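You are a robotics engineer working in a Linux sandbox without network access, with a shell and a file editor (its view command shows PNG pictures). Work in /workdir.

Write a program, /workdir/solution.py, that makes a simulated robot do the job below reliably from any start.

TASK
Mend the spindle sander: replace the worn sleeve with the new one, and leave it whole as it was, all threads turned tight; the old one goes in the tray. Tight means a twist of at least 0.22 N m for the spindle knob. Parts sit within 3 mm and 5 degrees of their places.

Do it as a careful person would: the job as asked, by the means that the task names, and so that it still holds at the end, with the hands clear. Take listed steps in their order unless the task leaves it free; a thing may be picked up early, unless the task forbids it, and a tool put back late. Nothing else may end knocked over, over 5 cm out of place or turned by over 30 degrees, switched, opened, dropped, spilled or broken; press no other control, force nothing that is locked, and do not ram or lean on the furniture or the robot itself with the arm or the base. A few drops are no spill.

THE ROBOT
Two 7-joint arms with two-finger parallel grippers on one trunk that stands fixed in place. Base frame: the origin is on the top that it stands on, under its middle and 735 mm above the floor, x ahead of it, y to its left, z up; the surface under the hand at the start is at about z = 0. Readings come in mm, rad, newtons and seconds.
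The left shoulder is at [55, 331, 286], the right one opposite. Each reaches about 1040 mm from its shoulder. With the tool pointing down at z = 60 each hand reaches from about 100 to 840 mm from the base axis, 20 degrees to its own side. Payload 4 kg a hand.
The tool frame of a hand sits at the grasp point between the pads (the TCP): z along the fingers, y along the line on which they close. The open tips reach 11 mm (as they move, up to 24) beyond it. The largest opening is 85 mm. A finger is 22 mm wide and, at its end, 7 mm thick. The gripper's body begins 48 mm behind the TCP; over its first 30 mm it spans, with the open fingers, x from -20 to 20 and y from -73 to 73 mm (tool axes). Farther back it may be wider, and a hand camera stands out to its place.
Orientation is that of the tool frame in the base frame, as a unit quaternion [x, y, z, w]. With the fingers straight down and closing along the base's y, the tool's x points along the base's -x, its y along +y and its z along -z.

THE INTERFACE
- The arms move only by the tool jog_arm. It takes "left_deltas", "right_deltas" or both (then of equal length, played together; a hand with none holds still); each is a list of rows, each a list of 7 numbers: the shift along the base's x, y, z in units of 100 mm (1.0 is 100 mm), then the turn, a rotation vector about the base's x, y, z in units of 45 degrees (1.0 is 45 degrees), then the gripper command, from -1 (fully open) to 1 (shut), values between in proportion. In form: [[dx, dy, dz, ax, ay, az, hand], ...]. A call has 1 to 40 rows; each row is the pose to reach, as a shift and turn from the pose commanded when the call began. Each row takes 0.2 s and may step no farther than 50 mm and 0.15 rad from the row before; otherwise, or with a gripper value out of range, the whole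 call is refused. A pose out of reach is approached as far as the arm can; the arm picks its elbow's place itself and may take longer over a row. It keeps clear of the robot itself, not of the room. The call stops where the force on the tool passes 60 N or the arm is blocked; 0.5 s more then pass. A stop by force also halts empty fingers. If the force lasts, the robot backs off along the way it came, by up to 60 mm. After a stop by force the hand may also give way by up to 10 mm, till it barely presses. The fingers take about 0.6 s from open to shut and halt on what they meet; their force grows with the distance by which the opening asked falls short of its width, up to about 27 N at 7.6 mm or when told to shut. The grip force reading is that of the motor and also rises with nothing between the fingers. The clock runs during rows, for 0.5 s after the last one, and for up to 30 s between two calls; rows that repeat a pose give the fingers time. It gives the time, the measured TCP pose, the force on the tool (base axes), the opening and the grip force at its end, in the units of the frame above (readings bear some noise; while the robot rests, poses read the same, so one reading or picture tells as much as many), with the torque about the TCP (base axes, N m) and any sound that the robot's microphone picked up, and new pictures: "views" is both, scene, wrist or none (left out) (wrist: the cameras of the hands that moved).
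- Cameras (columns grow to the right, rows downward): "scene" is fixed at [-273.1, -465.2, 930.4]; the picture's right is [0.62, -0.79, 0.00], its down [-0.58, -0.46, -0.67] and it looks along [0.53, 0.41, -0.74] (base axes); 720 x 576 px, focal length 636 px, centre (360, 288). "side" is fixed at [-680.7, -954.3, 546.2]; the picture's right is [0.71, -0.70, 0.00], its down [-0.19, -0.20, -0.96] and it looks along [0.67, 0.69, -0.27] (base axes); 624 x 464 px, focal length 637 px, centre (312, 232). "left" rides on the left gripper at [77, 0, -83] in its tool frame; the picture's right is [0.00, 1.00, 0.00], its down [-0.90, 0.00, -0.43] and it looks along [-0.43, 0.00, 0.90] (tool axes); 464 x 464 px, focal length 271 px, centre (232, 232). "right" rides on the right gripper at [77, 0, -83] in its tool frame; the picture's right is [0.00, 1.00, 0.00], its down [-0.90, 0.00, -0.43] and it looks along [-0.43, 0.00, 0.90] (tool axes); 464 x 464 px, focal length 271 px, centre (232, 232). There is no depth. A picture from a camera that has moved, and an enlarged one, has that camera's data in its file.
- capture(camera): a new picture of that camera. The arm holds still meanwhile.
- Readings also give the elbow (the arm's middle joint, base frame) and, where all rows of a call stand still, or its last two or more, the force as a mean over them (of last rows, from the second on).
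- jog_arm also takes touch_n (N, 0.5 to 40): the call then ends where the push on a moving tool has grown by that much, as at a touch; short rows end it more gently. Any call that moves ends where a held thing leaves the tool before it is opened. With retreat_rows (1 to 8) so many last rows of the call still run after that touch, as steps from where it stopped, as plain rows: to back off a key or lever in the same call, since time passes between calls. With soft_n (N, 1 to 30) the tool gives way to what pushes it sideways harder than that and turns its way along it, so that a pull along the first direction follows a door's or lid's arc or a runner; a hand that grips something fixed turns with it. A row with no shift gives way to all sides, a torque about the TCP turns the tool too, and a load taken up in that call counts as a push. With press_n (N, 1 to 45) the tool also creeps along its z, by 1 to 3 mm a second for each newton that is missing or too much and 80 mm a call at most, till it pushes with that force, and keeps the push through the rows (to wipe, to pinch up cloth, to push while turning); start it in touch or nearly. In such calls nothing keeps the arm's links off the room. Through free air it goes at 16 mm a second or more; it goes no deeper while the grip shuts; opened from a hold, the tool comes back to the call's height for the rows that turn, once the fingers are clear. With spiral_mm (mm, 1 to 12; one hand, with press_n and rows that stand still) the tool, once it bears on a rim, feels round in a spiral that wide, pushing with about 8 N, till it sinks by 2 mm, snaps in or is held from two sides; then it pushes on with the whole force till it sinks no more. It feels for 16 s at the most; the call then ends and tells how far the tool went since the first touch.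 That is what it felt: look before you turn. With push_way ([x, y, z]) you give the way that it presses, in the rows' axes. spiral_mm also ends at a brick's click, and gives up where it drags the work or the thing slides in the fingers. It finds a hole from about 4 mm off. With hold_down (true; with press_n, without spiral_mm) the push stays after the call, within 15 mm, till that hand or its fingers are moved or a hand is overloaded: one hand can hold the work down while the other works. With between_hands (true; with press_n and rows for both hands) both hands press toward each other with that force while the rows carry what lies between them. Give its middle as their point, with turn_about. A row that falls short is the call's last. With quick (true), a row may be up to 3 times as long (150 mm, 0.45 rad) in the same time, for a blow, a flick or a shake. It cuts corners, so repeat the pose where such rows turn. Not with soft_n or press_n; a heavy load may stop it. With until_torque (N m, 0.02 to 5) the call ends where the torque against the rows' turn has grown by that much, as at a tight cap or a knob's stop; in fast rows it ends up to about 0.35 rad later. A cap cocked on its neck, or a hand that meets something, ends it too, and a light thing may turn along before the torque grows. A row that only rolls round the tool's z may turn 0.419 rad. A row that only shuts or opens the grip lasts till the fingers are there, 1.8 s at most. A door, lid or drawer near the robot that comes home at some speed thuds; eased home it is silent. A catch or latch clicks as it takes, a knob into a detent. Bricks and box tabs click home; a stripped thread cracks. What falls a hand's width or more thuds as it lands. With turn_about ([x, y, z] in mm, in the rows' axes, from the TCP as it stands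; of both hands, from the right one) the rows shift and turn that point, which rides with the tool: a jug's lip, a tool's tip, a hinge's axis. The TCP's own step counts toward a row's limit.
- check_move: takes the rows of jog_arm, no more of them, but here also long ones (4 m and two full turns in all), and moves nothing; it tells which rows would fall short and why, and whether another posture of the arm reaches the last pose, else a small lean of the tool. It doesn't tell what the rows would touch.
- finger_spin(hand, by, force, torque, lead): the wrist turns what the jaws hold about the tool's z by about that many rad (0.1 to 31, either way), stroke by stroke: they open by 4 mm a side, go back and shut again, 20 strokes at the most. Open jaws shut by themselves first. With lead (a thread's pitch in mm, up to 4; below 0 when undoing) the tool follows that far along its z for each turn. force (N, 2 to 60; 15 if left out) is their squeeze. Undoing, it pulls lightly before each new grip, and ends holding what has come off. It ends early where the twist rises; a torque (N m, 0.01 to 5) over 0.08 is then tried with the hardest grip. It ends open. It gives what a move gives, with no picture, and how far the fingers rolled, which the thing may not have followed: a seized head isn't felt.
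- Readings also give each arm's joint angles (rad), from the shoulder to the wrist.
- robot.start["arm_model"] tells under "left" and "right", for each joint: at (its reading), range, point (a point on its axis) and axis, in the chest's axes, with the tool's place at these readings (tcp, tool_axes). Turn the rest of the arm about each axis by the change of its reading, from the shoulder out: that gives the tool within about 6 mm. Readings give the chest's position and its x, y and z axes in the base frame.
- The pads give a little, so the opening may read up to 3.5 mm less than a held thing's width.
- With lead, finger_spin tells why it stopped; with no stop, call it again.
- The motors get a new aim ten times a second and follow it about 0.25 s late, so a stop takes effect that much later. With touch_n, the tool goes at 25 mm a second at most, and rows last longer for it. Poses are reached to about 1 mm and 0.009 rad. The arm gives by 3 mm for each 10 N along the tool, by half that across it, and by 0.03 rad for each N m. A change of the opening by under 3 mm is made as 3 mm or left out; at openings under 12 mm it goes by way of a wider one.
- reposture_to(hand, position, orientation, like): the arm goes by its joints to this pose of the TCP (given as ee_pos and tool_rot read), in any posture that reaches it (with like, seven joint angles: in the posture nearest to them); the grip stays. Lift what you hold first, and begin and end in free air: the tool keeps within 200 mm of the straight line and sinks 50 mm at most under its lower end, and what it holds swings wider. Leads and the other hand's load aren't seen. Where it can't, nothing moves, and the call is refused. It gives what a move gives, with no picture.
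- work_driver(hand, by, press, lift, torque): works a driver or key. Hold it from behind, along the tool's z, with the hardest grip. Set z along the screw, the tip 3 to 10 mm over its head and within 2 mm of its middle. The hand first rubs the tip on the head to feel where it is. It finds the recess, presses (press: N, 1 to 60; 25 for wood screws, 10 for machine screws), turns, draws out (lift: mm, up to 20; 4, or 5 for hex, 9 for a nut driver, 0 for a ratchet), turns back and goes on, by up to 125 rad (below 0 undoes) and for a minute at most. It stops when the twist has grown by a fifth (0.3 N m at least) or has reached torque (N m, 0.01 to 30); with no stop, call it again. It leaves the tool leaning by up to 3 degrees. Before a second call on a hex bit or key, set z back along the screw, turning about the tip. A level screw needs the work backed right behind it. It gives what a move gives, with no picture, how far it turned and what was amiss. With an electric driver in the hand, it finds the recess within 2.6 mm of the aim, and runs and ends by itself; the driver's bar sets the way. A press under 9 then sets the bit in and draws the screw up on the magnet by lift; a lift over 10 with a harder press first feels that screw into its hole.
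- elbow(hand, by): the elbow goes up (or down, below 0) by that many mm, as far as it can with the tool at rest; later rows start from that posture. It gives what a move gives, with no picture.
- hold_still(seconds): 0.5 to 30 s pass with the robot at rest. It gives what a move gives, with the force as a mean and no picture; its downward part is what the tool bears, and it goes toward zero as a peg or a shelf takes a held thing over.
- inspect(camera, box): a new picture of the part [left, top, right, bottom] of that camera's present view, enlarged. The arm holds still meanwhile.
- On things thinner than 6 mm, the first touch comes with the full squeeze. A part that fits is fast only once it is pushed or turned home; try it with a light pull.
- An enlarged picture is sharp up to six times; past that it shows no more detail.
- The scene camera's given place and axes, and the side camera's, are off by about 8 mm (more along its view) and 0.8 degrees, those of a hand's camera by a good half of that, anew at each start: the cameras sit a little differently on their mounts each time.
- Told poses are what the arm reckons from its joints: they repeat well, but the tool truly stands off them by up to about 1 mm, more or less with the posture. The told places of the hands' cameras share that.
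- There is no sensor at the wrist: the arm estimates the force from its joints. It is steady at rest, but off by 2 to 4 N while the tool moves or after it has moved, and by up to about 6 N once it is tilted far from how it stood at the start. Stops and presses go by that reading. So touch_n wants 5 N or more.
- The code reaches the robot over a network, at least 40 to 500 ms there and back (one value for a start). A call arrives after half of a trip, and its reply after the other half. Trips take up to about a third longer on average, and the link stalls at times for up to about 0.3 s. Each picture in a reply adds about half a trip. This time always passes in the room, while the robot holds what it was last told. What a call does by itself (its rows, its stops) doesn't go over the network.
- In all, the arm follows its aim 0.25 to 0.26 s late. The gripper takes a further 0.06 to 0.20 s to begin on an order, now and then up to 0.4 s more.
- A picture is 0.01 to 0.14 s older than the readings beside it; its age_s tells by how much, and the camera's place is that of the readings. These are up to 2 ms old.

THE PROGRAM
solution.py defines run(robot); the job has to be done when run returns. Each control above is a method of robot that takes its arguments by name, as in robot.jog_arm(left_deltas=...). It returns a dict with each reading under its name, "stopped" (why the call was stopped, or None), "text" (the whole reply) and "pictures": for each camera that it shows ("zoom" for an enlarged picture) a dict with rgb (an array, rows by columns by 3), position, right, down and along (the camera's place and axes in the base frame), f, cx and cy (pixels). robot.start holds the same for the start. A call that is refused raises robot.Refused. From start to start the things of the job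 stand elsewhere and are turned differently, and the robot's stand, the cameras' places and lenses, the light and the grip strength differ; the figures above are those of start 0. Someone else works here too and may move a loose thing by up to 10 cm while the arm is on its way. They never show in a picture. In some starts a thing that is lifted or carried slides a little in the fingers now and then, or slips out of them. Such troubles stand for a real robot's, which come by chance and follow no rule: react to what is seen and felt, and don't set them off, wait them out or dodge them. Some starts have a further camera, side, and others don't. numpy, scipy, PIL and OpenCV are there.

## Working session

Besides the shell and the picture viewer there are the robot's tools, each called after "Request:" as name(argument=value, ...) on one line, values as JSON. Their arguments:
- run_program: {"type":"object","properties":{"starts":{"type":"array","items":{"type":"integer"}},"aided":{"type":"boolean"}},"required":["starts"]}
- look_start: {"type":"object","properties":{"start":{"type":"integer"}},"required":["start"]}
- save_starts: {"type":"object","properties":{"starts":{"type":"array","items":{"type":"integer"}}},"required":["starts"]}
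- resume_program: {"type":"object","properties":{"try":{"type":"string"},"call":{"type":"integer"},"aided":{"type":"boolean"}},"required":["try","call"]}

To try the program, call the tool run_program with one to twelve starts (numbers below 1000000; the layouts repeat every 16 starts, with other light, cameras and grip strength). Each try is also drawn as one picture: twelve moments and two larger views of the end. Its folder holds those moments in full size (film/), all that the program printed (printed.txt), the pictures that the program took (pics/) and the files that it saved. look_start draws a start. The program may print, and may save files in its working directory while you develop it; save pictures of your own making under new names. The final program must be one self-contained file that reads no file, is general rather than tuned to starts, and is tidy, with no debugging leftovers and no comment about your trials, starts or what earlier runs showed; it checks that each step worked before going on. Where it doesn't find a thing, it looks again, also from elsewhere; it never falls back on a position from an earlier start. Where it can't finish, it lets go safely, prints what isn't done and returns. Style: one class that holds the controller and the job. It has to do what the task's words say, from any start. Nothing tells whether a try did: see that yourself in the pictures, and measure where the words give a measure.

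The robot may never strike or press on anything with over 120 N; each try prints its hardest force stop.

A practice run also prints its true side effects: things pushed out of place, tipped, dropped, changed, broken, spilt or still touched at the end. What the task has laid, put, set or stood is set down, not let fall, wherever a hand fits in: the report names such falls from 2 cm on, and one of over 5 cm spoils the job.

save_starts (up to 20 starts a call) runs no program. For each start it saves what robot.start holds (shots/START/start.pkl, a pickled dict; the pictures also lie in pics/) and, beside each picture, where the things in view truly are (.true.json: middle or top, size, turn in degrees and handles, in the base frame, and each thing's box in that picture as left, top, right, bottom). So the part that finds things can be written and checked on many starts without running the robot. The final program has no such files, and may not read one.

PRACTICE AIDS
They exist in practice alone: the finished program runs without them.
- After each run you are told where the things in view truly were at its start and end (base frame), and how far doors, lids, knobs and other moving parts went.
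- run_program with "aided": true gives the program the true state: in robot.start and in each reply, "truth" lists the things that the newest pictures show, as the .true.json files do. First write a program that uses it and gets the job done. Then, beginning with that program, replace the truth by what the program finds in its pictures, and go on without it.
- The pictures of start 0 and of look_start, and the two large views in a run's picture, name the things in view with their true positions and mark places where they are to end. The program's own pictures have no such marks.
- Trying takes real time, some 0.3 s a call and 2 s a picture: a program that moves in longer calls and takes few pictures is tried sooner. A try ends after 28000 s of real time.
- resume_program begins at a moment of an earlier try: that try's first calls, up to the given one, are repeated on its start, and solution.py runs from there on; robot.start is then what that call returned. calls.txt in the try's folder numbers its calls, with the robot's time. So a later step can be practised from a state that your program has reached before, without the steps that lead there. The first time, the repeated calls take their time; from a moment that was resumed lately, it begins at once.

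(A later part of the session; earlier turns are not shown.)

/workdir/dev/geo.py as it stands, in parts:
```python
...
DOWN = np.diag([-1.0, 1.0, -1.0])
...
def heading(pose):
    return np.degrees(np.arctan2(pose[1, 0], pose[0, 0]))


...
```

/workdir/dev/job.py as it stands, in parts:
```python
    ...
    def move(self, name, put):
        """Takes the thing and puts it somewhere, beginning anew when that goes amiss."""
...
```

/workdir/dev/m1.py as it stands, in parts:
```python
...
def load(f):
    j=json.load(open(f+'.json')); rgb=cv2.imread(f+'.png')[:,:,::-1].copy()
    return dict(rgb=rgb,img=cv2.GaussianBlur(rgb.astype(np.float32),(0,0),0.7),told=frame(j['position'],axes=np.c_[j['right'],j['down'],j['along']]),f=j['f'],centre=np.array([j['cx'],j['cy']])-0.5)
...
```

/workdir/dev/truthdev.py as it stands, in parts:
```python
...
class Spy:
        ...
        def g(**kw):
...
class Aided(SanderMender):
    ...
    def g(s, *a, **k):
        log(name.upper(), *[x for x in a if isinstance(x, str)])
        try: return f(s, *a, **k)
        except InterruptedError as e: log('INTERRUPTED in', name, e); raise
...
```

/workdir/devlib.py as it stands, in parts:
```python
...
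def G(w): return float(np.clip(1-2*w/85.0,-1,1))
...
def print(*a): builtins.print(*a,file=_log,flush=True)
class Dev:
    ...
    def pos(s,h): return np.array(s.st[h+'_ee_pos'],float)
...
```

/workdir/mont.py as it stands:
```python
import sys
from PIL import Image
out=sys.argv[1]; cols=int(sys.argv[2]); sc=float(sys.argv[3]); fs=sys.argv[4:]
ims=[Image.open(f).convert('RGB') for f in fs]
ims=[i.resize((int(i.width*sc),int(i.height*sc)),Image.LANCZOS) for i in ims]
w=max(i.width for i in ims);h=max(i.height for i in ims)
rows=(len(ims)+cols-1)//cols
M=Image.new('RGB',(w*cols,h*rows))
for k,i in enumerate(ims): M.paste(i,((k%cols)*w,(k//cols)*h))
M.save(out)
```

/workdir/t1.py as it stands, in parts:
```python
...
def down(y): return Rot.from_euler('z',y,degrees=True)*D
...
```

```bash
cd /workdir/runs; for s in 22 23 24 25 26 27 30; do echo "== $s"; sed -n '/^TAKE new/,/^TAKE washer/p' 018_start$s/log.txt | grep -v " jog1 " | head -14 | sed 's/el=.*q7=[-0-9.]*//; s/t=[0-9.]* //; s/head pan.*\]//; s/Tz=[-0-9.]*//' | cut -c1-150; done
```

```text
== 22
TAKE new sleeve
  145 jog18 p=[123.2, -45.7, 123.6] y=-48 l=0.2 F=[1.0, -0.6, -1.0]  w=61.6 
  147 jog2 p=[122.7, -44.6, 123.9] y=-48 l=0.1 F=[1.3, -2.1, -1.3]  w=61.6 
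  148 jog11 p=[123.2, -45.4, 69.2] y=-48 l=0.4 F=[2.4, 0.2, -0.7]  w=61.6 
  150 jog2 p=[123.1, -45.2, 69.9] y=-48 l=0.3 F=[2.3, 0.3, -0.7]  w=41.6 
  151 jog3 p=[123.0, -44.9, 94.4] y=-48 l=0.3 F=[0.8, -0.6, -1.3]  w=41.6 
FIT new sleeve
  153 jog16 p=[185.9, 131.6, 228.6] y=-97 l=0.4 F=[0.9, -1.1, -1.4]  w=41.6 
  155 jog2 p=[186.1, 131.3, 228.5] y=-97 l=0.2 F=[0.9, -0.2, -1.6]  w=41.6 
  156 jog34 p=[185.8, 132.5, 106.2] y=-97 l=0.2 F=[1.4, -1.3, -0.1]  w=41.6  stopped in row 33 (right hand): TOUCH
  157 jog2 p=[185.8, 132.5, 106.1] y=-97 l=0.4 F=[1.2, -1.3, -0.7]  w=61.2 
  158 jog8 p=[186.6, 131.8, 194.4] y=-97 l=0.2 F=[1.5, 0.2, -2.1]  w=61.6 
TAKE washer
== 23
TAKE new sleeve
  144 jog18 p=[354.7, 119.9, 123.2] y=-88 l=28.0 F=[0.4, 0.6, -0.7]  w=61.2 
  146 jog2 p=[354.8, 121.5, 124.4] y=-88 l=27.9 F=[0.0, -0.3, -0.6]  w=61.2 
  147 jog12 p=[355.5, 121.0, 68.9] y=-88 l=27.9 F=[0.5, 0.5, 0.4]  w=61.2 
  149 jog2 p=[355.4, 121.2, 69.3] y=-88 l=27.9 F=[0.9, 0.5, -0.2]  w=40.5 
  150 jog3 p=[355.6, 121.0, 94.4] y=-88 l=27.9 F=[0.3, 0.4, -1.8]  w=40.5 
FIT new sleeve
INTERRUPTED in fit no clear way was found
RECOVER new sleeve
  152 jog4 p=[355.4, 121.0, 134.3] y=-88 l=27.8 F=[0.1, -0.5, -0.8]  w=40.5 
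FIT new sleeve
INTERRUPTED in fit no clear way was found
RECOVER new sleeve
  154 jog4 p=[355.8, 121.2, 174.8] y=-88 l=27.9 F=[0.2, 0.0, 0.2]  w=40.5 
== 24
TAKE new sleeve
  145 jog19 p=[77.1, -128.4, 123.8] y=-114 l=28.2 F=[0.9, 0.7, 0.6]  w=61.6 
  147 jog2 p=[77.3, -127.4, 123.8] y=-114 l=28.1 F=[-0.3, 0.1, -0.5]  w=61.6 
  148 jog11 p=[76.9, -128.4, 68.4] y=-114 l=28.2 F=[1.8, -0.1, -1.3]  w=61.6 
  150 jog2 p=[77.0, -127.9, 68.8] y=-114 l=28.1 F=[1.4, 0.2, -1.2]  w=41.7 
  151 jog3 p=[77.4, -127.7, 94.1] y=-114 l=27.9 F=[0.4, 1.0, -0.7]  w=41.7 
FIT new sleeve
  153 jog16 p=[185.5, 32.4, 227.0] y=-97 l=28.2 F=[0.4, 0.3, 0.2]  w=41.7 
  155 jog2 p=[186.2, 31.5, 227.2] y=-97 l=28.4 F=[0.1, 0.8, 0.3]  w=41.7 
  156 jog34 p=[185.9, 32.1, 104.8] y=-97 l=28.1 F=[-0.6, 0.1, -0.9]  w=41.7  stopped in row 33 (right hand): TOUCH
  157 jog2 p=[185.7, 32.2, 104.7] y=-97 l=27.8 F=[0.1, 0.3, -1.4]  w=61.6 
  158 jog8 p=[185.5, 32.0, 194.6] y=-97 l=27.7 F=[1.5, 1.9, -0.6]  w=61.6 
TAKE washer
== 25
TAKE new sleeve
  160 jog22 p=[22.9, 97.0, 124.0] y=-99 l=0.2 F=[-2.5, -0.8, -0.3]  w=61.2 
  162 jog2 p=[23.1, 97.1, 124.3] y=-99 l=0.2 F=[-2.5, -0.8, -0.4]  w=61.2 
  163 jog12 p=[23.2, 97.0, 68.9] y=-99 l=0.3 F=[-0.5, 1.6, -1.3]  w=61.2 
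  165 jog2 p=[23.2, 97.0, 69.1] y=-99 l=0.3 F=[-0.3, 1.6, -1.2]  w=40.1 
  166 jog3 p=[23.2, 96.6, 93.8] y=-99 l=0.3 F=[0.2, 1.0, -1.6]  w=40.1 
FIT new sleeve
  168 jog15 p=[185.8, 132.0, 227.6] y=-97 l=0.2 F=[-0.6, -0.8, 0.0]  w=40.1 
  170 jog2 p=[185.3, 131.9, 227.7] y=-97 l=0.6 F=[-1.6, 0.8, -0.3]  w=40.1 
  171 jog34 p=[186.3, 132.7, 178.0] y=-97 l=0.3 F=[-0.3, 0.0, 0.4]  w=40.1  stopped in row 16 (right hand): TOUCH
  174 jog2 p=[184.9, 132.7, 188.6] y=-97 l=0.3 F=[-1.6, -1.0, -0.7]  w=40.1 
  175 jog26 p=[186.2, 132.4, 178.0] y=-97 l=0.7 F=[-2.5, 0.7, 0.9]  w=40.1  stopped in row 8 (right hand): TOUCH
  178 jog2 p=[188.4, 132.9, 188.9] y=-97 l=0.2 F=[-0.2, -0.3, -0.4]  w=40.1 
  179 jog26 p=[187.0, 131.8, 177.8] y=-97 l=0.4 F=[-2.9, 0.8, 1.1]  w=40.1  stopped in row 8 (right hand): TOUCH
== 26
TAKE new sleeve
  144 jog19 p=[85.2, -162.0, 124.9] y=-115 l=28.0 F=[0.5, 0.6, -0.2]  w=61.6 
  146 jog2 p=[84.7, -161.1, 123.9] y=-115 l=27.9 F=[0.6, 1.6, 0.7]  w=61.6 
  147 jog11 p=[85.0, -162.1, 69.0] y=-115 l=28.0 F=[0.1, 0.3, 0.1]  w=61.6 
  149 jog2 p=[84.7, -162.0, 69.0] y=-115 l=28.0 F=[-0.4, 0.2, 1.5]  w=41.6 
  150 jog3 p=[84.5, -162.6, 94.1] y=-115 l=28.0 F=[0.2, 0.1, -1.1]  w=41.6 
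FIT new sleeve
  152 jog19 p=[186.6, 81.8, 227.7] y=-97 l=27.9 F=[2.0, 0.9, -0.8]  w=41.6 
  154 jog2 p=[185.4, 81.8, 227.5] y=-97 l=28.3 F=[1.5, 0.4, -0.8]  w=41.6 
  155 jog34 p=[185.8, 82.2, 105.5] y=-97 l=27.9 F=[0.0, 0.9, 1.1]  w=41.6  stopped in row 33 (right hand): TOUCH
  156 jog2 p=[185.7, 82.2, 105.4] y=-97 l=27.9 F=[-0.3, 1.2, 0.6]  w=61.1 
  157 jog8 p=[186.0, 81.8, 193.7] y=-97 l=27.9 F=[0.4, 0.7, -1.4]  w=61.1 
TAKE washer
== 27
TAKE new sleeve
  145 jog18 p=[122.5, -93.3, 123.2] y=-92 l=15.1 F=[0.1, -0.1, 1.1]  w=61.1 
  147 jog2 p=[121.8, -92.5, 124.1] y=-92 l=15.0 F=[0.3, 0.4, 1.2]  w=61.1 
  148 jog12 p=[122.1, -92.8, 69.0] y=-92 l=15.1 F=[0.3, -0.2, 1.7]  w=61.1 
  150 jog2 p=[122.1, -92.6, 69.3] y=-92 l=15.0 F=[0.1, 0.8, 2.0]  w=40.3 
  151 jog3 p=[122.4, -93.5, 94.1] y=-92 l=15.0 F=[-0.7, -0.8, -1.7]  w=40.3 
FIT new sleeve
  153 jog18 p=[185.8, 133.2, 227.7] y=-97 l=14.9 F=[1.2, -1.6, -0.6]  w=40.3 
  155 jog2 p=[186.3, 132.2, 228.1] y=-97 l=14.9 F=[0.8, -1.7, -0.9]  w=40.3 
  156 jog34 p=[185.7, 132.0, 176.6] y=-97 l=14.9 F=[1.5, 0.7, -1.3]  w=40.3  stopped in row 16 (right hand): TOUCH
  157 jog2 p=[185.4, 132.3, 190.1] y=-97 l=14.9 F=[1.0, 0.2, -1.4]  w=40.3 
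  159 jog2 p=[185.4, 132.3, 190.5] y=-98 l=15.2 F=[1.1, -0.5, -1.4]  w=40.3 
  160 jog26 p=[186.2, 132.9, 176.4] y=-97 l=15.1 F=[-0.3, 0.0, 0.0]  w=40.3  stopped in row 8 (right hand): TOUCH
  161 jog2 p=[186.2, 132.2, 189.1] y=-97 l=15.0 F=[0.6, 0.0, -2.8]  w=40.3 
== 30
TAKE new sleeve
  145 jog33 p=[41.4, -91.0, 123.9] y=93 l=15.0 F=[2.2, -0.1, -0.1]  w=61.6 
  147 jog2 p=[40.4, -90.2, 123.8] y=93 l=15.2 F=[2.9, 0.8, -0.7]  w=61.6 
  148 jog11 p=[40.9, -91.5, 68.9] y=93 l=15.0 F=[3.3, -1.3, -2.1]  w=61.6 
  150 jog2 p=[41.0, -91.3, 69.3] y=93 l=14.8 F=[3.4, -1.6, -1.8]  w=39.9 
  151 jog3 p=[41.6, -91.1, 94.1] y=93 l=14.8 F=[2.1, -0.3, -2.8]  w=40.2 
FIT new sleeve
  153 elb0 p=[41.4, -91.6, 94.0] y=93 l=14.7 F=[1.8, 0.1, -1.5]  w=39.9  right hand out of reach, approached as far as the arm can: row 1
INTERRUPTED in fit no clear way was found
RECOVER new sleeve
  154 jog4 p=[41.3, -91.7, 134.8] y=93 l=14.8 F=[1.2, -1.1, -3.7]  w=39.9 
  155 elb0 p=[41.2, -91.5, 134.4] y=93 l=14.8 F=[1.7, -1.2, -2.1]  w=39.9  right hand out of reach, approached as far as the arm can: row 1
FIT new sleeve
INTERRUPTED in fit no clear way was found
```

View /workdir/runs/018_start21/film.png

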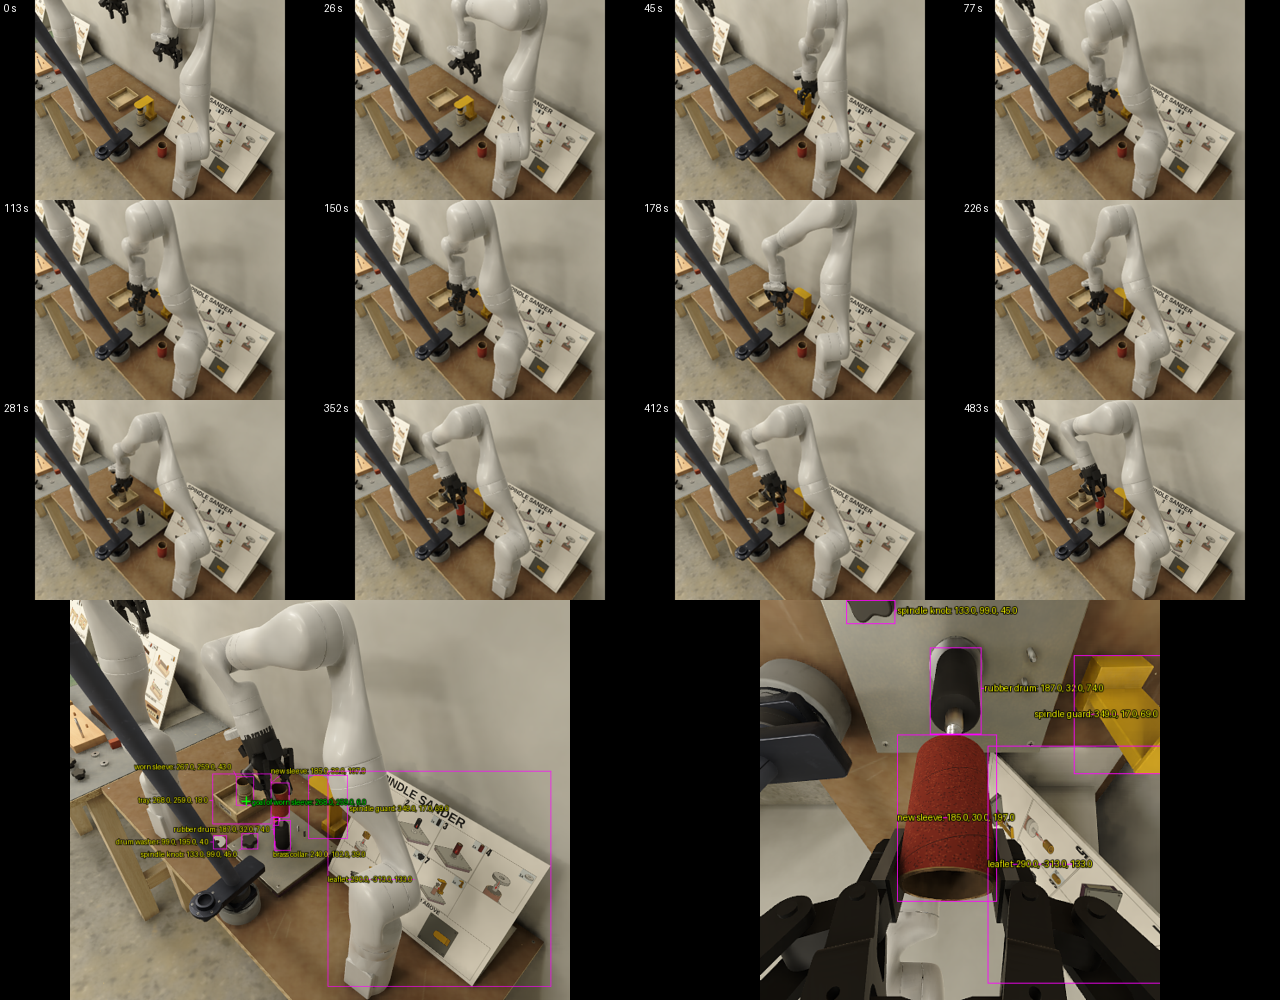

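```bash
cd /workdir/runs; cat > /tmp/w.py <<'E'
import pickle,numpy as np,sys
sys.path.insert(0,'/workdir/dev')
from geo import *
for s in (20,21,22,23,24,25,26,27,29,30):
    R=pickle.load(open(f'/workdir/runs/018_start{s}/records.pkl','rb')); seen={}
    for r in R:
        if r['tag'].startswith('gauge') and r['held'] not in seen:
            t=r['truth'].get(r['held']); y=heading(r['tool'][:3,:3]@DOWN)
            seen[r['held']]=(r['width'],) + ((round((t['yaw']-y)%180),) if t and 'sleeve' in r['held'] else ())
    print(s,seen)
E
python3 /tmp/w.py; sed -n '/^TAKE new/,/^TAKE washer/p' 018_start25/log.txt | grep -v " jog1 " | sed 's/el=.*q7=[-0-9.]*//; s/t=[0-9.]* //; s/head pan.*\]//; s/Tz=[-0-9.]*//' | cut -c1-150 | tail -12;  sed -n '/^TAKE new/,/^TAKE washer/p' 018_start27/log.txt | grep -v " jog1 " | sed 's/el=.*q7=[-0-9.]*//; s/t=[0-9.]* //; s/head pan.*\]//; s/Tz=[-0-9.]*//' | cut -c1-150 | grep -v SLID| tail -12
```

```text
20 {'guard': (50.0,), 'knob': (39.9,), 'collar': (26.0,), 'washer': (46.0,), 'worn sleeve': (40.3, 15), 'new sleeve': (41.6, 89)}
21 {'guard': (49.9,), 'knob': (40.0,), 'collar': (26.0,), 'washer': (46.0,), 'worn sleeve': (40.0, 15), 'new sleeve': (38.7, 15)}
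22 {'guard': (50.0,), 'knob': (40.0,), 'collar': (26.0,), 'washer': (46.0,), 'worn sleeve': (39.6, 15), 'new sleeve': (41.6, 30)}
23 {'guard': (50.0,), 'knob': (40.0,), 'collar': (26.0,), 'washer': (46.1,), 'worn sleeve': (40.0, 15), 'new sleeve': (40.5, 60)}
24 {'guard': (50.1,), 'knob': (40.0,), 'collar': (26.0,), 'washer': (45.9,), 'worn sleeve': (40.3, 15), 'new sleeve': (41.7, 60)}
25 {'guard': (49.9,), 'knob': (40.1,), 'collar': (25.9,), 'washer': (46.1,), 'worn sleeve': (40.1, 16), 'new sleeve': (40.1, 135)}
26 {'guard': (49.9,), 'knob': (39.7,), 'collar': (25.9,), 'washer': (46.1,), 'worn sleeve': (39.7, 15), 'new sleeve': (41.6, 90)}
27 {'guard': (49.9,), 'knob': (40.0,), 'collar': (25.9,), 'washer': (46.1,), 'worn sleeve': (40.3, 16), 'new sleeve': (40.3, 105)}
29 {'guard': (50.1,)}
30 {'guard': (50.0,), 'knob': (39.9,), 'collar': (25.9,), 'washer': (45.8,), 'worn sleeve': (40.2, 15), 'new sleeve': (40.2, 75)}
INTERRUPTED in fit the new sleeve didn't go on
RECOVER new sleeve
  220 jog4 p=[186.0, 129.8, 229.1] y=-97 l=0.4 F=[-1.6, -0.1, -1.8]  w=40.1 
FIT new sleeve
  222 jog2 p=[185.4, 131.8, 228.3] y=-97 l=0.3 F=[-1.5, 0.6, -2.2]  w=40.1 
  224 jog2 p=[184.8, 132.5, 228.5] y=-97 l=0.4 F=[-1.9, 1.6, -0.8]  w=40.1 
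  225 jog34 p=[186.4, 132.5, 177.7] y=-97 l=0.4 F=[-1.0, 0.3, 0.6]  w=40.1  stopped in row 17 (right hand): TOUCH
  228 jog2 p=[186.1, 131.9, 188.8] y=-97 l=0.2 F=[-2.3, 0.4, -0.4]  w=40.1 
  229 jog26 p=[185.9, 131.8, 104.7] y=-97 l=0.3 F=[-2.4, 0.2, 0.4]  w=41.3  stopped in row 26 (right hand): TOUCH
  230 jog2 p=[185.9, 131.8, 104.6] y=-97 l=0.3 F=[-2.6, 0.5, -0.3]  w=61.2 
  231 jog8 p=[185.7, 132.3, 194.7] y=-97 l=0.2 F=[-2.1, 0.4, -0.6]  w=61.2 
TAKE washer
RECOVER new sleeve
  205 jog4 p=[185.5, 129.1, 230.5] y=-97 l=14.6 F=[0.9, -0.2, -1.4]  w=40.0 
FIT new sleeve
  207 jog4 p=[185.7, 132.4, 227.8] y=-97 l=15.0 F=[-0.3, 0.3, 0.2]  w=40.0 
  209 jog2 p=[186.5, 131.7, 228.0] y=-97 l=15.0 F=[-0.3, 0.5, -0.4]  w=40.0 
  210 jog34 p=[185.4, 131.9, 112.3] y=-97 l=15.0 F=[-0.1, 0.1, -1.0]  w=40.0  stopped in row 30 (right hand): TOUCH
  211 jog7 p=[184.9, 131.3, 189.8] y=-97 l=15.2 F=[-0.2, -0.2, -1.5]  w=40.0 
  213 jog2 p=[186.3, 132.0, 190.3] y=-97 l=14.9 F=[0.4, 0.7, -0.4]  w=40.0 
  214 jog26 p=[186.0, 132.2, 105.8] y=-97 l=14.8 F=[0.8, 0.1, 2.6]  w=40.3  stopped in row 23 (right hand): TOUCH
  215 jog2 p=[186.0, 132.2, 105.7] y=-97 l=14.8 F=[0.6, 0.1, 2.1]  w=61.4 
  216 jog8 p=[185.7, 131.8, 194.2] y=-97 l=14.8 F=[0.1, -0.4, 0.5]  w=61.4 
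TAKE washer
```

```bash
cd /workdir/runs; for s in 21 25 27; do sed -n '/^TAKE worn/,/^PUT/p' 018_start$s/log.txt | tail -4 | sed 's/el=.*q7=[-0-9.]*//; s/t=[0-9.]* //; s/head pan.*\]//; s/Tz=[-0-9.]*//' | cut -c1-150; done; cat ../devlib.py | head -70; cat ../mk.sh
```

```text
  132 jog17 p=[186.0, 32.8, 104.9] y=-112 l=14.8 F=[0.6, -1.1, 3.0]  w=60.7 
  134 jog2 p=[186.0, 32.3, 105.4] y=-112 l=14.6 F=[1.0, -0.1, 1.0]  w=40.0 
  135 jog11 p=[186.5, 32.8, 228.7] y=-112 l=14.6 F=[0.4, -1.0, 0.0]  w=40.0 
PUT_IN_TRAY worn sleeve
  148 jog17 p=[186.0, 131.4, 104.7] y=-112 l=27.8 F=[-1.9, -0.9, 0.5]  w=61.7 
  150 jog2 p=[185.9, 131.5, 105.1] y=-112 l=27.8 F=[-1.9, -0.9, 0.7]  w=40.1 
  151 jog11 p=[186.6, 131.2, 228.4] y=-112 l=27.8 F=[-2.3, 0.0, -1.2]  w=40.1 
PUT_IN_TRAY worn sleeve
  133 jog17 p=[185.5, 132.1, 105.6] y=-112 l=27.9 F=[1.1, -0.3, 3.0]  w=60.8 
  135 jog2 p=[185.8, 132.0, 105.6] y=-112 l=27.9 F=[0.4, -0.7, 2.6]  w=40.3 
  136 jog11 p=[185.4, 131.8, 228.4] y=-112 l=27.9 F=[2.6, -0.2, 0.4]  w=40.3 
PUT_IN_TRAY worn sleeve
import numpy as np
from scipy.spatial.transform import Rotation as Rot
np.set_printoptions(precision=2,suppress=True,linewidth=200)
D=Rot.from_quat([0,1,0,0])
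def down(yaw): return Rot.from_euler('z',yaw,degrees=True)*D
def G(w): return float(np.clip(1-2*w/85.0,-1,1))
import builtins
_log=open('log.txt','w')
def print(*a): builtins.print(*a,file=_log,flush=True)
class Dev:
    def __init__(s,robot):
        s.r=robot; s.st=robot.start; s.cmd={}; s.cams={}; s.g={}
        for h in('left','right'):
            s.sync(h); s.g[h]=-1 if s.st[h+'_finger_force']<3 and s.st[h+'_width']>80 else (1 if s.st[h+'_finger_force']>10 else G(s.st[h+'_width']))
        s.truth={}; s.upd(s.st)
    def upd(s,r):
        if 'right_ee_pos' in r: s.st=r
        t=r.get('truth')
        if t:
            if isinstance(t,dict): t=t.get('things',t)
            for th in t: s.truth[th['name']]=th
        return r
    def sync(s,h): s.cmd[h]=(np.array(s.st[h+'_ee_pos'],float),Rot.from_quat(s.st[h+'_tool_rot']))
    def pos(s,h): return np.array(s.st[h+'_ee_pos'],float)
    def show(s,h,tag=''):
        r=s.st; p,R=s.cmd[h]
        e=(Rot.from_quat(r[h+'_tool_rot'])*R.inv()).as_rotvec()
        extra=[l for l in r['text'].split('\n') if not l.startswith(('left_','right_','time','chest','hardest','stops so')) and 'joints allow' not in l]
        print(f"{tag} t={r['time']} p={r[h+'_ee_pos']} e={np.round(s.pos(h)-p,1).tolist()} re={np.degrees(e)[2]:.1f} F={r[h+'_wrist_force']} Tz={r[h+'_ft_torque'][2]} w={r[h+'_width']} gf={r[h+'_finger_force']} elx={r[h+'_elbow'][0]:.0f}",[e.replace("the force on the tool changed by as much as was asked; the commanded pose now lies on the row's line, as far along as the tool got","TOUCH")[:230] for e in extra])
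    def move(s,h,pos=None,R=None,g=None,d=None,step=40,rstep=0.13,hold=0,tag='',**kw):
        p0,R0=s.cmd[h]
        if d is not None: pos=p0+np.array(d)
        pos=p0 if pos is None else np.array(pos,float); R=R0 if R is None else R
        if g is not None: s.g[h]=g
        dd=pos-p0; rv=(R*R0.inv()).as_rotvec()
        n=int(max(np.linalg.norm(dd)/step,np.linalg.norm(rv)/rstep))+1
        rows=[[float(v) for v in list(dd*(i+1)/n/100)+list(rv*(i+1)/n/(np.pi/4))+[s.g[h]]] for i in range(n)]
        rows+=[rows[-1]]*hold
        r=s.upd(s.r.jog_arm(**{h+'_deltas':rows},**kw))
        s.cmd[h]=(pos,R)
        s.show(h,tag)
        if r['stopped'] or any(k in kw for k in('press_n','soft_n')): s.sync(h)
        return r
    def zoom(s,cam,P,rad):
        if cam in('scene','side'):
            if cam not in s.cams: s.cams[cam]=s.r.start['pictures'].get(cam) or s.r.capture(camera=cam)['pictures'][cam]
            c=s.cams[cam]
        else: c=s.r.capture(camera=cam)['pictures'][cam]
        v=np.array(P)-c['position']; z=v@c['along']; u=c['cx']+c['f']*(v@c['right'])/z; w=c['cy']+c['f']*(v@c['down'])/z; k=c['f']*rad/z
        H,W=c['rgb'].shape[:2]
        box=[int(max(0,u-k)),int(max(0,w-k)),int(min(W,u+k)),int(min(H,w+k))]
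        return s.upd(s.r.inspect(camera=cam,box=box))
    def tr(s,*names):
        for n in names:
            t=s.truth.get(n); print('   truth',n,t and [v for k,v in t.items() if k not in('name','box')])
    def roll(s,h,ang,dz=0,pre=None,post=None,g=None,rs=0.2,tag='',**kw):
        p0,R0=s.cmd[h]; a=np.radians(ang); n=int(abs(a)/rs)+1
        if g is not None: s.g[h]=g
        rows=[[0,0,0,0,0,0,s.g[h]]]*(pre or 0)
        rows+=[[0,0,dz*(i+1)/n/100,0,0,a*(i+1)/n/(np.pi/4),s.g[h]] for i in range(n)]
        rows+=[rows[-1]]*(post or 0)
        r=s.upd(s.r.jog_arm(**{h+'_deltas':[[float(x) for x in q] for q in rows]},**kw))
        s.cmd[h]=(p0+[0,0,dz],Rot.from_rotvec([0,0,a])*R0)
        s.show(h,tag)
        if r['stopped'] or any(k in kw for k in('press_n','soft_n')): s.sync(h)
        return r
#!/bin/sh
cat /workdir/devlib.py "$1" > /workdir/solution.py
```

```bash
cd /workdir; cat > e13.py <<'E'
def run(robot):
    d=Dev(robot); h='right'; d.g[h]=1
    d.r.inspect(camera='right',box=[150,200,314,364])
    def probe(tag):
        print(tag)
        d.move(h,pos=[186,132,186],step=10,hold=1)
        for z in (182,180,178,176,174,172):
            d.move(h,pos=[186,132,z],hold=2)
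        d.r.inspect(camera='right',box=[130,130,334,334])
        d.move(h,pos=[186,132,190],step=5)
    probe('asis')
    d.move(h,R=down(-82)); probe('rot15')
    d.move(h,R=down(-97)); d.move(h,g=G(39.5),hold=3); probe('loose')
E
sh mk.sh e13.py
```

```text
(no output)
```

Request:
resume_program(try="018_start25", call=170, aided=true)

```text
start 25: the program ran to its end; ended at 386 s after 31 calls; force stops 0; side effects: spindle sleeve is still touched; picture: runs/019_start25/film.png
truly, at the start (base frame, mm): new sleeve middle [23.0, 97.0, 37.0], turned -144.0 degrees; drum washer middle [186.0, 132.0, 116.0], turned -97.0 degrees; brass collar middle [186.0, 132.0, 127.0], turned -97.0 degrees; spindle guard middle [218.0, 129.0, 101.0], turned -97.0 degrees; spindle knob middle [186.0, 132.0, 147.0], turned -97.0 degrees; worn sleeve middle [186.0, 132.0, 73.0], turned -97.0 degrees; worn tray top [268.0, 359.0, 6.0], turned -97.0 degrees; tray middle [268.0, 359.0, 18.0], turned -97.0 degrees; leaflet middle [269.0, -229.0, 133.0], turned -96.0 degrees
truly, at the end (base frame, mm): rubber drum middle [186.0, 132.0, 74.0], turned -97.0 degrees; new sleeve middle [186.0, 133.0, 159.0], turned -142.0 degrees; drum washer middle [381.0, 244.0, 4.0], turned 38.0 degrees; brass collar middle [221.0, 52.0, 39.0], turned -96.0 degrees; spindle guard middle [351.0, 116.0, 69.0], turned 173.0 degrees; spindle knob middle [133.0, 199.0, 45.0], turned -141.0 degrees; worn sleeve middle [268.0, 359.0, 43.0], turned -82.0 degrees; worn tray top [268.0, 359.0, 6.0], turned -97.0 degrees; tray middle [268.0, 359.0, 18.0], turned -97.0 degrees; leaflet middle [269.0, -229.0, 133.0], turned -96.0 degrees
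```

```bash
cd /workdir; cat runs/019_start25/log.txt | sed 's/t=[0-9.]* //; s/elx=.*\[/[/' | cut -c1-170; ls runs/019_start25/pics | tail
```

```text
asis
 p=[185.5, 132.7, 186.0] e=[-0.5, 0.7, 0.0] re=0.0 F=[-1.6, 0.9, -1.2] Tz=0.11 w=40.1 gf=40.0 []
 p=[185.7, 133.1, 182.2] e=[-0.3, 1.1, 0.2] re=0.0 F=[-0.5, 1.5, -0.8] Tz=0.08 w=40.1 gf=39.9 []
 p=[185.8, 133.1, 180.1] e=[-0.2, 1.1, 0.1] re=0.0 F=[-1.0, 0.2, -0.7] Tz=0.12 w=40.1 gf=40.0 []
 p=[185.9, 132.8, 178.9] e=[-0.1, 0.8, 0.9] re=-0.0 F=[-2.4, 0.2, 2.1] Tz=0.13 w=40.1 gf=39.9 []
 p=[185.9, 132.7, 178.5] e=[-0.1, 0.7, 2.5] re=-0.0 F=[-2.5, -0.2, 4.3] Tz=0.15 w=40.1 gf=39.6 []
 p=[185.9, 132.8, 178.1] e=[-0.1, 0.8, 4.1] re=-0.0 F=[-2.8, -0.9, 8.2] Tz=0.15 w=40.1 gf=39.3 []
 p=[185.9, 132.8, 177.9] e=[-0.1, 0.8, 5.9] re=-0.0 F=[-3.1, -1.8, 12.0] Tz=0.13 w=40.1 gf=40.4 []
 p=[186.1, 132.4, 190.4] e=[0.1, 0.4, 0.4] re=0.0 F=[-0.7, -0.8, -0.7] Tz=-0.04 w=41.3 gf=41.6 []
 p=[186.1, 133.2, 190.7] e=[0.1, 1.2, 0.7] re=0.2 F=[-1.4, 0.1, -0.1] Tz=0.04 w=41.3 gf=40.2 []
rot15
 p=[186.2, 132.6, 186.1] e=[0.2, 0.6, 0.1] re=0.1 F=[-2.9, 1.4, -0.3] Tz=0.19 w=41.3 gf=40.8 []
 p=[186.4, 132.7, 181.9] e=[0.4, 0.7, -0.1] re=0.1 F=[-1.9, -0.2, -0.7] Tz=0.06 w=41.3 gf=41.4 []
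 p=[186.1, 132.6, 180.4] e=[0.1, 0.6, 0.4] re=0.1 F=[-0.6, 0.3, 0.7] Tz=-0.01 w=41.3 gf=40.5 []
 p=[186.2, 132.5, 177.8] e=[0.2, 0.5, -0.2] re=0.1 F=[-2.5, -0.1, -0.2] Tz=-0.04 w=41.3 gf=40.8 []
 p=[186.3, 132.8, 176.9] e=[0.3, 0.8, 0.9] re=0.1 F=[-2.7, 0.1, 0.0] Tz=0.03 w=41.3 gf=40.7 []
 p=[186.1, 132.8, 174.4] e=[0.1, 0.8, 0.4] re=0.1 F=[-3.4, 1.0, 0.0] Tz=0.02 w=41.3 gf=41.1 []
 p=[186.3, 132.8, 172.6] e=[0.3, 0.8, 0.6] re=0.1 F=[-2.4, 0.4, -1.0] Tz=-0.01 w=41.3 gf=40.8 []
 p=[186.3, 133.5, 190.8] e=[0.3, 1.5, 0.8] re=0.1 F=[-1.8, -0.3, -1.0] Tz=-0.08 w=41.3 gf=40.6 []
 p=[185.9, 133.0, 190.1] e=[-0.1, 1.0, 0.1] re=0.2 F=[0.5, 0.0, -0.3] Tz=0.07 w=41.3 gf=41.1 []
 p=[186.0, 132.8, 189.9] e=[0.0, 0.8, -0.1] re=0.1 F=[0.0, 0.2, 0.3] Tz=0.11 w=41.3 gf=6.6 []
loose
 p=[186.0, 132.5, 186.5] e=[0.0, 0.5, 0.5] re=0.1 F=[-0.5, -1.5, -0.7] Tz=0.22 w=41.3 gf=6.9 []
 p=[186.1, 132.7, 182.8] e=[0.1, 0.7, 0.8] re=0.1 F=[-1.6, 1.4, -0.1] Tz=0.19 w=41.3 gf=6.9 []
 p=[185.9, 133.0, 180.2] e=[-0.1, 1.0, 0.2] re=0.1 F=[-0.7, 1.0, -1.6] Tz=0.18 w=41.3 gf=6.8 []
 p=[186.1, 133.0, 178.1] e=[0.1, 1.0, 0.1] re=0.1 F=[-0.3, 0.2, -0.3] Tz=0.12 w=41.3 gf=7.0 []
 p=[186.1, 132.9, 176.0] e=[0.1, 0.9, 0.0] re=0.1 F=[-3.0, 2.1, 0.6] Tz=0.07 w=41.3 gf=6.7 []
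 p=[186.2, 133.0, 174.2] e=[0.2, 1.0, 0.2] re=0.1 F=[-2.1, 2.0, -0.1] Tz=0.12 w=41.3 gf=6.3 []
 p=[185.9, 132.8, 172.1] e=[-0.1, 0.8, 0.1] re=0.1 F=[-1.4, 2.9, -2.0] Tz=0.13 w=41.3 gf=6.7 []
 p=[186.4, 132.9, 190.3] e=[0.4, 0.9, 0.3] re=0.2 F=[-1.5, -0.6, 0.4] Tz=-0.2 w=41.3 gf=7.1 []
205_zoom.json
205_zoom.png
213_zoom.json
213_zoom.png
224_zoom.json
224_zoom.png
236_zoom.json
236_zoom.png
```

```bash
cd /workdir; python3 mont.py pics/a.png 4 0.7 runs/019_start25/pics/{205,213,224,236}_zoom.png
```

```text
(no output)
```

View /workdir/pics/a.png

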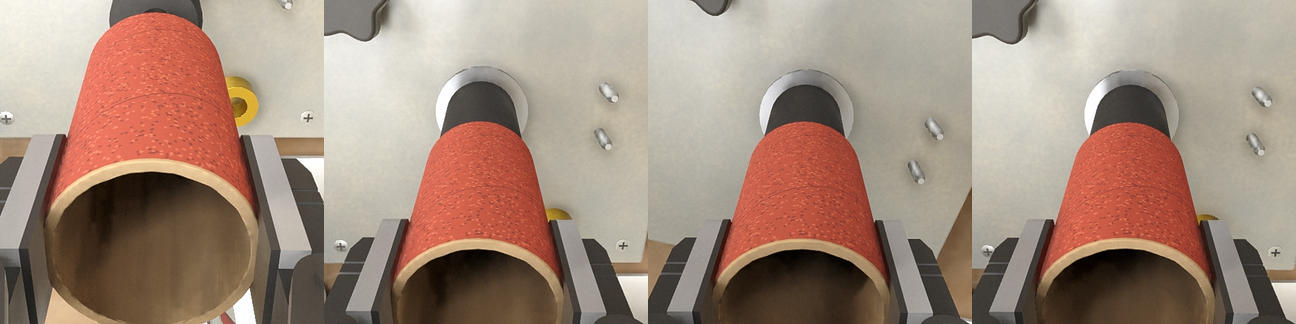

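```bash
cd /workdir; cat > e13.py <<'E'
def run(robot):
    d=Dev(robot); h='right'; d.g[h]=1
    x,y=np.round(d.pos(h)[:2]); x=186; y=132 if y>100 else 32
    d.r.inspect(camera='right',box=[170,250,294,374])
    def probe(tag):
        print(tag)
        d.move(h,pos=[x,y,186],step=10,hold=1)
        for z in (180,176,174,170):
            d.move(h,pos=[x,y,z],hold=2)
        d.move(h,pos=[x,y,190],step=5)
    for w in (34,37,40):
        d.move(h,g=G(w),hold=3,tag=str(w)); d.r.inspect(camera='right',box=[170,250,294,374])
    probe('loose')
    d.move(h,g=1,hold=3,tag='shut'); probe('shut')
E
sh mk.sh e13.py
```

```text
(no output)
```

Request:
resume_program(try="018_start25", call=170, aided=true)

```text
start 25: the program ran to its end; ended at 373 s after 20 calls; force stops 0; side effects: none; picture: runs/020_start25/film.png
truly, at the start (base frame, mm): new sleeve middle [23.0, 97.0, 37.0], turned -144.0 degrees; drum washer middle [186.0, 132.0, 116.0], turned -97.0 degrees; brass collar middle [186.0, 132.0, 127.0], turned -97.0 degrees; spindle guard middle [218.0, 129.0, 101.0], turned -97.0 degrees; spindle knob middle [186.0, 132.0, 147.0], turned -97.0 degrees; worn sleeve middle [186.0, 132.0, 73.0], turned -97.0 degrees; worn tray top [268.0, 359.0, 6.0], turned -97.0 degrees; tray middle [268.0, 359.0, 18.0], turned -97.0 degrees; leaflet middle [269.0, -229.0, 133.0], turned -96.0 degrees
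truly, at the end (base frame, mm): rubber drum middle [186.0, 132.0, 74.0], turned -96.0 degrees; new sleeve middle [186.0, 132.0, 73.0], turned -141.0 degrees; drum washer middle [381.0, 244.0, 4.0], turned 38.0 degrees; brass collar middle [221.0, 52.0, 39.0], turned -96.0 degrees; spindle guard middle [351.0, 116.0, 69.0], turned 173.0 degrees; spindle knob middle [133.0, 199.0, 45.0], turned -141.0 degrees; worn sleeve middle [268.0, 359.0, 43.0], turned -82.0 degrees; worn tray top [268.0, 359.0, 6.0], turned -97.0 degrees; tray middle [268.0, 359.0, 18.0], turned -97.0 degrees; leaflet middle [269.0, -229.0, 133.0], turned -96.0 degrees
```

Request:
resume_program(try="018_start21", call=154, aided=true)

```text
start 21: the program ran to its end; ended at 323 s after 20 calls; force stops 0; side effects: spindle sleeve is still touched; picture: runs/021_start21/film.png
truly, at the start (base frame, mm): new sleeve middle [125.0, -157.0, 37.0], turned 104.0 degrees; drum washer middle [186.0, 32.0, 116.0], turned -97.0 degrees; brass collar middle [186.0, 32.0, 127.0], turned -97.0 degrees; spindle guard middle [218.0, 29.0, 101.0], turned -97.0 degrees; spindle knob middle [186.0, 32.0, 147.0], turned -97.0 degrees; worn sleeve middle [186.0, 32.0, 73.0], turned -97.0 degrees; worn tray top [268.0, 259.0, 6.0], turned -97.0 degrees; tray middle [268.0, 259.0, 18.0], turned -97.0 degrees; leaflet middle [290.0, -313.0, 133.0], turned -96.0 degrees
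truly, at the end (base frame, mm): rubber drum middle [186.0, 32.0, 80.0], turned -96.0 degrees; new sleeve middle [186.0, 33.0, 144.0], turned 97.0 degrees; drum washer middle [99.0, 195.0, 4.0], turned 128.0 degrees; brass collar middle [240.0, 102.0, 39.0], turned -96.0 degrees; spindle guard middle [349.0, 17.0, 69.0], turned 174.0 degrees; spindle knob middle [133.0, 99.0, 45.0], turned -50.0 degrees; worn sleeve middle [267.0, 259.0, 43.0], turned -82.0 degrees; worn tray top [268.0, 259.0, 6.0], turned -97.0 degrees; tray middle [268.0, 259.0, 18.0], turned -97.0 degrees; leaflet middle [290.0, -313.0, 133.0], turned -96.0 degrees
```

```bash
cd /workdir; for r in runs/020_start25 runs/021_start21; do cat $r/log.txt | sed 's/t=[0-9.]* //; s/elx=.*//; s/re=[-0-9.]* //' | cut -c1-170; done; python3 mont.py pics/a.png 4 0.7 runs/020_start25/pics/*_zoom.png runs/021_start21/pics/*_zoom.png
```

```text
34 p=[185.4, 131.9, 227.6] e=[0.0, 0.1, -0.1] F=[-1.6, 0.8, -0.4] Tz=0.04 w=40.3 gf=26.0 
37 p=[185.5, 131.9, 227.5] e=[0.1, 0.1, -0.2] F=[-1.6, 0.8, -0.4] Tz=0.05 w=40.3 gf=17.4 
40 p=[185.6, 132.1, 228.4] e=[0.2, 0.3, 0.7] F=[-2.1, 1.6, -1.0] Tz=0.08 w=40.1 gf=0.1 
loose
 p=[186.3, 132.2, 186.0] e=[0.3, 0.2, 0.0] F=[-2.5, 2.0, 1.4] Tz=-0.01 w=40.1 gf=0.1 
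 p=[186.5, 132.4, 180.5] e=[0.5, 0.4, 0.5] F=[-1.5, 0.1, 0.5] Tz=0.07 w=40.1 gf=0.0 
 p=[186.3, 132.6, 176.1] e=[0.3, 0.6, 0.1] F=[-1.3, -0.7, 1.1] Tz=0.11 w=40.1 gf=0.1 
 p=[186.2, 132.6, 174.3] e=[0.2, 0.6, 0.3] F=[1.0, 0.6, 1.0] Tz=0.08 w=40.1 gf=0.1 
 p=[186.4, 132.6, 170.5] e=[0.4, 0.6, 0.5] F=[-1.5, 2.1, 0.6] Tz=0.15 w=40.1 gf=0.2 
 p=[185.7, 133.0, 190.7] e=[-0.3, 1.0, 0.7] F=[-1.2, 0.7, -0.1] Tz=0.0 w=40.1 gf=0.2 
shut p=[185.7, 133.0, 190.5] e=[-0.3, 1.0, 0.5] F=[-1.2, 0.6, -0.1] Tz=0.0 w=0.0 gf=32.8 
shut
 p=[186.0, 133.1, 186.3] e=[0.0, 1.1, 0.3] F=[-1.8, 0.5, 0.4] Tz=0.08 w=0.0 gf=32.8 
 p=[186.7, 132.6, 180.2] e=[0.7, 0.6, 0.2] F=[-3.8, -0.1, 1.0] Tz=0.17 w=0.0 gf=32.8 
 p=[185.4, 132.8, 176.4] e=[-0.6, 0.8, 0.4] F=[-0.9, -0.3, -0.6] Tz=0.09 w=0.0 gf=32.8 
 p=[185.5, 132.9, 174.2] e=[-0.5, 0.9, 0.2] F=[-1.4, 0.9, -0.4] Tz=0.09 w=0.0 gf=32.7 
 p=[186.3, 132.4, 169.8] e=[0.3, 0.4, -0.2] F=[-1.2, 1.2, -0.3] Tz=0.15 w=0.0 gf=32.9 
 p=[185.9, 132.1, 190.1] e=[-0.1, 0.1, 0.1] F=[-1.1, -0.6, 0.0] Tz=-0.01 w=0.0 gf=32.0 
34 p=[186.3, 31.6, 228.0] e=[0.0, 0.0, -0.1] F=[-0.2, -2.0, -0.4] Tz=-0.05 w=39.2 gf=20.2 
37 p=[186.3, 31.6, 227.9] e=[0.0, 0.0, -0.2] F=[-0.2, -2.1, -0.5] Tz=-0.05 w=39.6 gf=11.2 
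40 p=[186.2, 31.5, 227.8] e=[-0.1, -0.1, -0.3] F=[-0.2, -1.9, -0.4] Tz=-0.04 w=40.0 gf=0.0 
loose
 p=[187.0, 32.2, 187.0] e=[1.0, 0.2, 1.0] F=[3.4, -0.7, 2.4] Tz=-0.15 w=40.5 gf=1.8 
 p=[185.7, 32.1, 180.1] e=[-0.3, 0.1, 0.1] F=[1.6, -1.7, 2.9] Tz=-0.12 w=40.5 gf=1.3 
 p=[185.7, 32.4, 176.0] e=[-0.3, 0.4, 0.0] F=[-0.4, -1.7, 2.0] Tz=-0.04 w=40.5 gf=0.3 
 p=[185.5, 31.9, 174.8] e=[-0.5, -0.1, 0.8] F=[-0.6, -1.4, 1.1] Tz=0.04 w=40.5 gf=0.1 
 p=[185.6, 32.2, 170.5] e=[-0.4, 0.2, 0.5] F=[0.1, -2.0, 0.9] Tz=-0.07 w=40.0 gf=0.4 
 p=[185.5, 31.9, 190.4] e=[-0.5, -0.1, 0.4] F=[-0.9, -0.3, -0.5] Tz=-0.18 w=40.0 gf=0.0 
shut p=[185.5, 31.9, 190.3] e=[-0.5, -0.1, 0.3] F=[-1.0, -0.1, -0.5] Tz=-0.18 w=40.0 gf=43.8 
shut
 p=[185.5, 32.0, 190.1] e=[-0.5, 0.0, 4.1] F=[-1.4, -1.2, 7.9] Tz=-0.18 w=40.0 gf=43.3 
 p=[185.7, 32.4, 189.3] e=[-0.3, 0.4, 9.3] F=[-2.3, -2.5, 17.4] Tz=-0.14 w=40.0 gf=43.9 
 p=[185.7, 32.5, 187.2] e=[-0.3, 0.5, 11.2] F=[-0.8, -1.9, 23.5] Tz=-0.14 w=40.0 gf=43.6 
 p=[185.6, 33.0, 186.0] e=[-0.4, 1.0, 12.0] F=[-0.9, -2.7, 24.6] Tz=-0.22 w=40.0 gf=43.8 
 p=[186.0, 33.4, 184.3] e=[0.0, 1.4, 14.3] F=[-0.6, -2.8, 29.4] Tz=-0.2 w=40.0 gf=44.2 
 p=[185.8, 32.2, 189.8] e=[-0.2, 0.2, -0.2] F=[0.3, 0.3, 0.6] Tz=-0.15 w=40.0 gf=43.8 
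```

View /workdir/pics/a.png

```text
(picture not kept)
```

```bash
cd /workdir; cat > e13.py <<'E'
def run(robot):
    d=Dev(robot); h='right'; d.g[h]=1
    x=186; y=132 if d.pos(h)[1]>100 else 32
    R0=d.cmd[h][1]
    for a in (15,7.5,22,30,-7,0):
        d.move(h,pos=[x,y,188],R=Rot.from_euler('z',a,degrees=True)*R0,step=15,hold=1,tag='-')
        d.move(h,pos=[x,y,172],step=2,touch_n=7,tag=f'a={a}')
    d.move(h,pos=[x,y,200],step=15,tag='-')
E
sh mk.sh e13.py
```

```text
(no output)
```

Request:
resume_program(try="018_start25", call=170, aided=true)

```text
start 25: the program ran to its end; ended at 373 s after 13 calls; force stops 0; side effects: spindle sleeve is still touched; picture: runs/022_start25/film.png
truly, at the start (base frame, mm): new sleeve middle [23.0, 97.0, 37.0], turned -144.0 degrees; drum washer middle [186.0, 132.0, 116.0], turned -97.0 degrees; brass collar middle [186.0, 132.0, 127.0], turned -97.0 degrees; spindle guard middle [218.0, 129.0, 101.0], turned -97.0 degrees; spindle knob middle [186.0, 132.0, 147.0], turned -97.0 degrees; worn sleeve middle [186.0, 132.0, 73.0], turned -97.0 degrees; worn tray top [268.0, 359.0, 6.0], turned -97.0 degrees; tray middle [268.0, 359.0, 18.0], turned -97.0 degrees; leaflet middle [269.0, -229.0, 133.0], turned -96.0 degrees
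truly, at the end (base frame, mm): rubber drum middle [186.0, 132.0, 74.0], turned -95.0 degrees; new sleeve middle [187.0, 132.0, 172.0], turned -142.0 degrees; drum washer middle [381.0, 244.0, 4.0], turned 38.0 degrees; brass collar middle [221.0, 52.0, 39.0], turned -96.0 degrees; spindle guard middle [351.0, 116.0, 69.0], turned 173.0 degrees; spindle knob middle [133.0, 199.0, 45.0], turned -141.0 degrees; worn sleeve middle [268.0, 359.0, 43.0], turned -82.0 degrees; worn tray top [268.0, 359.0, 6.0], turned -97.0 degrees; tray middle [268.0, 359.0, 18.0], turned -97.0 degrees; leaflet middle [269.0, -229.0, 133.0], turned -96.0 degrees
```

Request:
resume_program(try="018_start21", call=154, aided=true)

```text
start 21: the program ran to its end; ended at 322 s after 13 calls; force stops 0; side effects: spindle sleeve is still touched; picture: runs/023_start21/film.png
truly, at the start (base frame, mm): new sleeve middle [125.0, -157.0, 37.0], turned 104.0 degrees; drum washer middle [186.0, 32.0, 116.0], turned -97.0 degrees; brass collar middle [186.0, 32.0, 127.0], turned -97.0 degrees; spindle guard middle [218.0, 29.0, 101.0], turned -97.0 degrees; spindle knob middle [186.0, 32.0, 147.0], turned -97.0 degrees; worn sleeve middle [186.0, 32.0, 73.0], turned -97.0 degrees; worn tray top [268.0, 259.0, 6.0], turned -97.0 degrees; tray middle [268.0, 259.0, 18.0], turned -97.0 degrees; leaflet middle [290.0, -313.0, 133.0], turned -96.0 degrees
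truly, at the end (base frame, mm): rubber drum middle [186.0, 32.0, 74.0], turned -100.0 degrees; new sleeve middle [185.0, 33.0, 167.0], turned 98.0 degrees; drum washer middle [99.0, 195.0, 4.0], turned 128.0 degrees; spindle guard middle [349.0, 17.0, 69.0], turned 174.0 degrees; spindle knob middle [133.0, 99.0, 45.0], turned -50.0 degrees; worn sleeve middle [267.0, 259.0, 43.0], turned -82.0 degrees; worn tray top [268.0, 259.0, 6.0], turned -97.0 degrees; tray middle [268.0, 259.0, 18.0], turned -97.0 degrees; leaflet middle [290.0, -313.0, 133.0], turned -96.0 degrees
```

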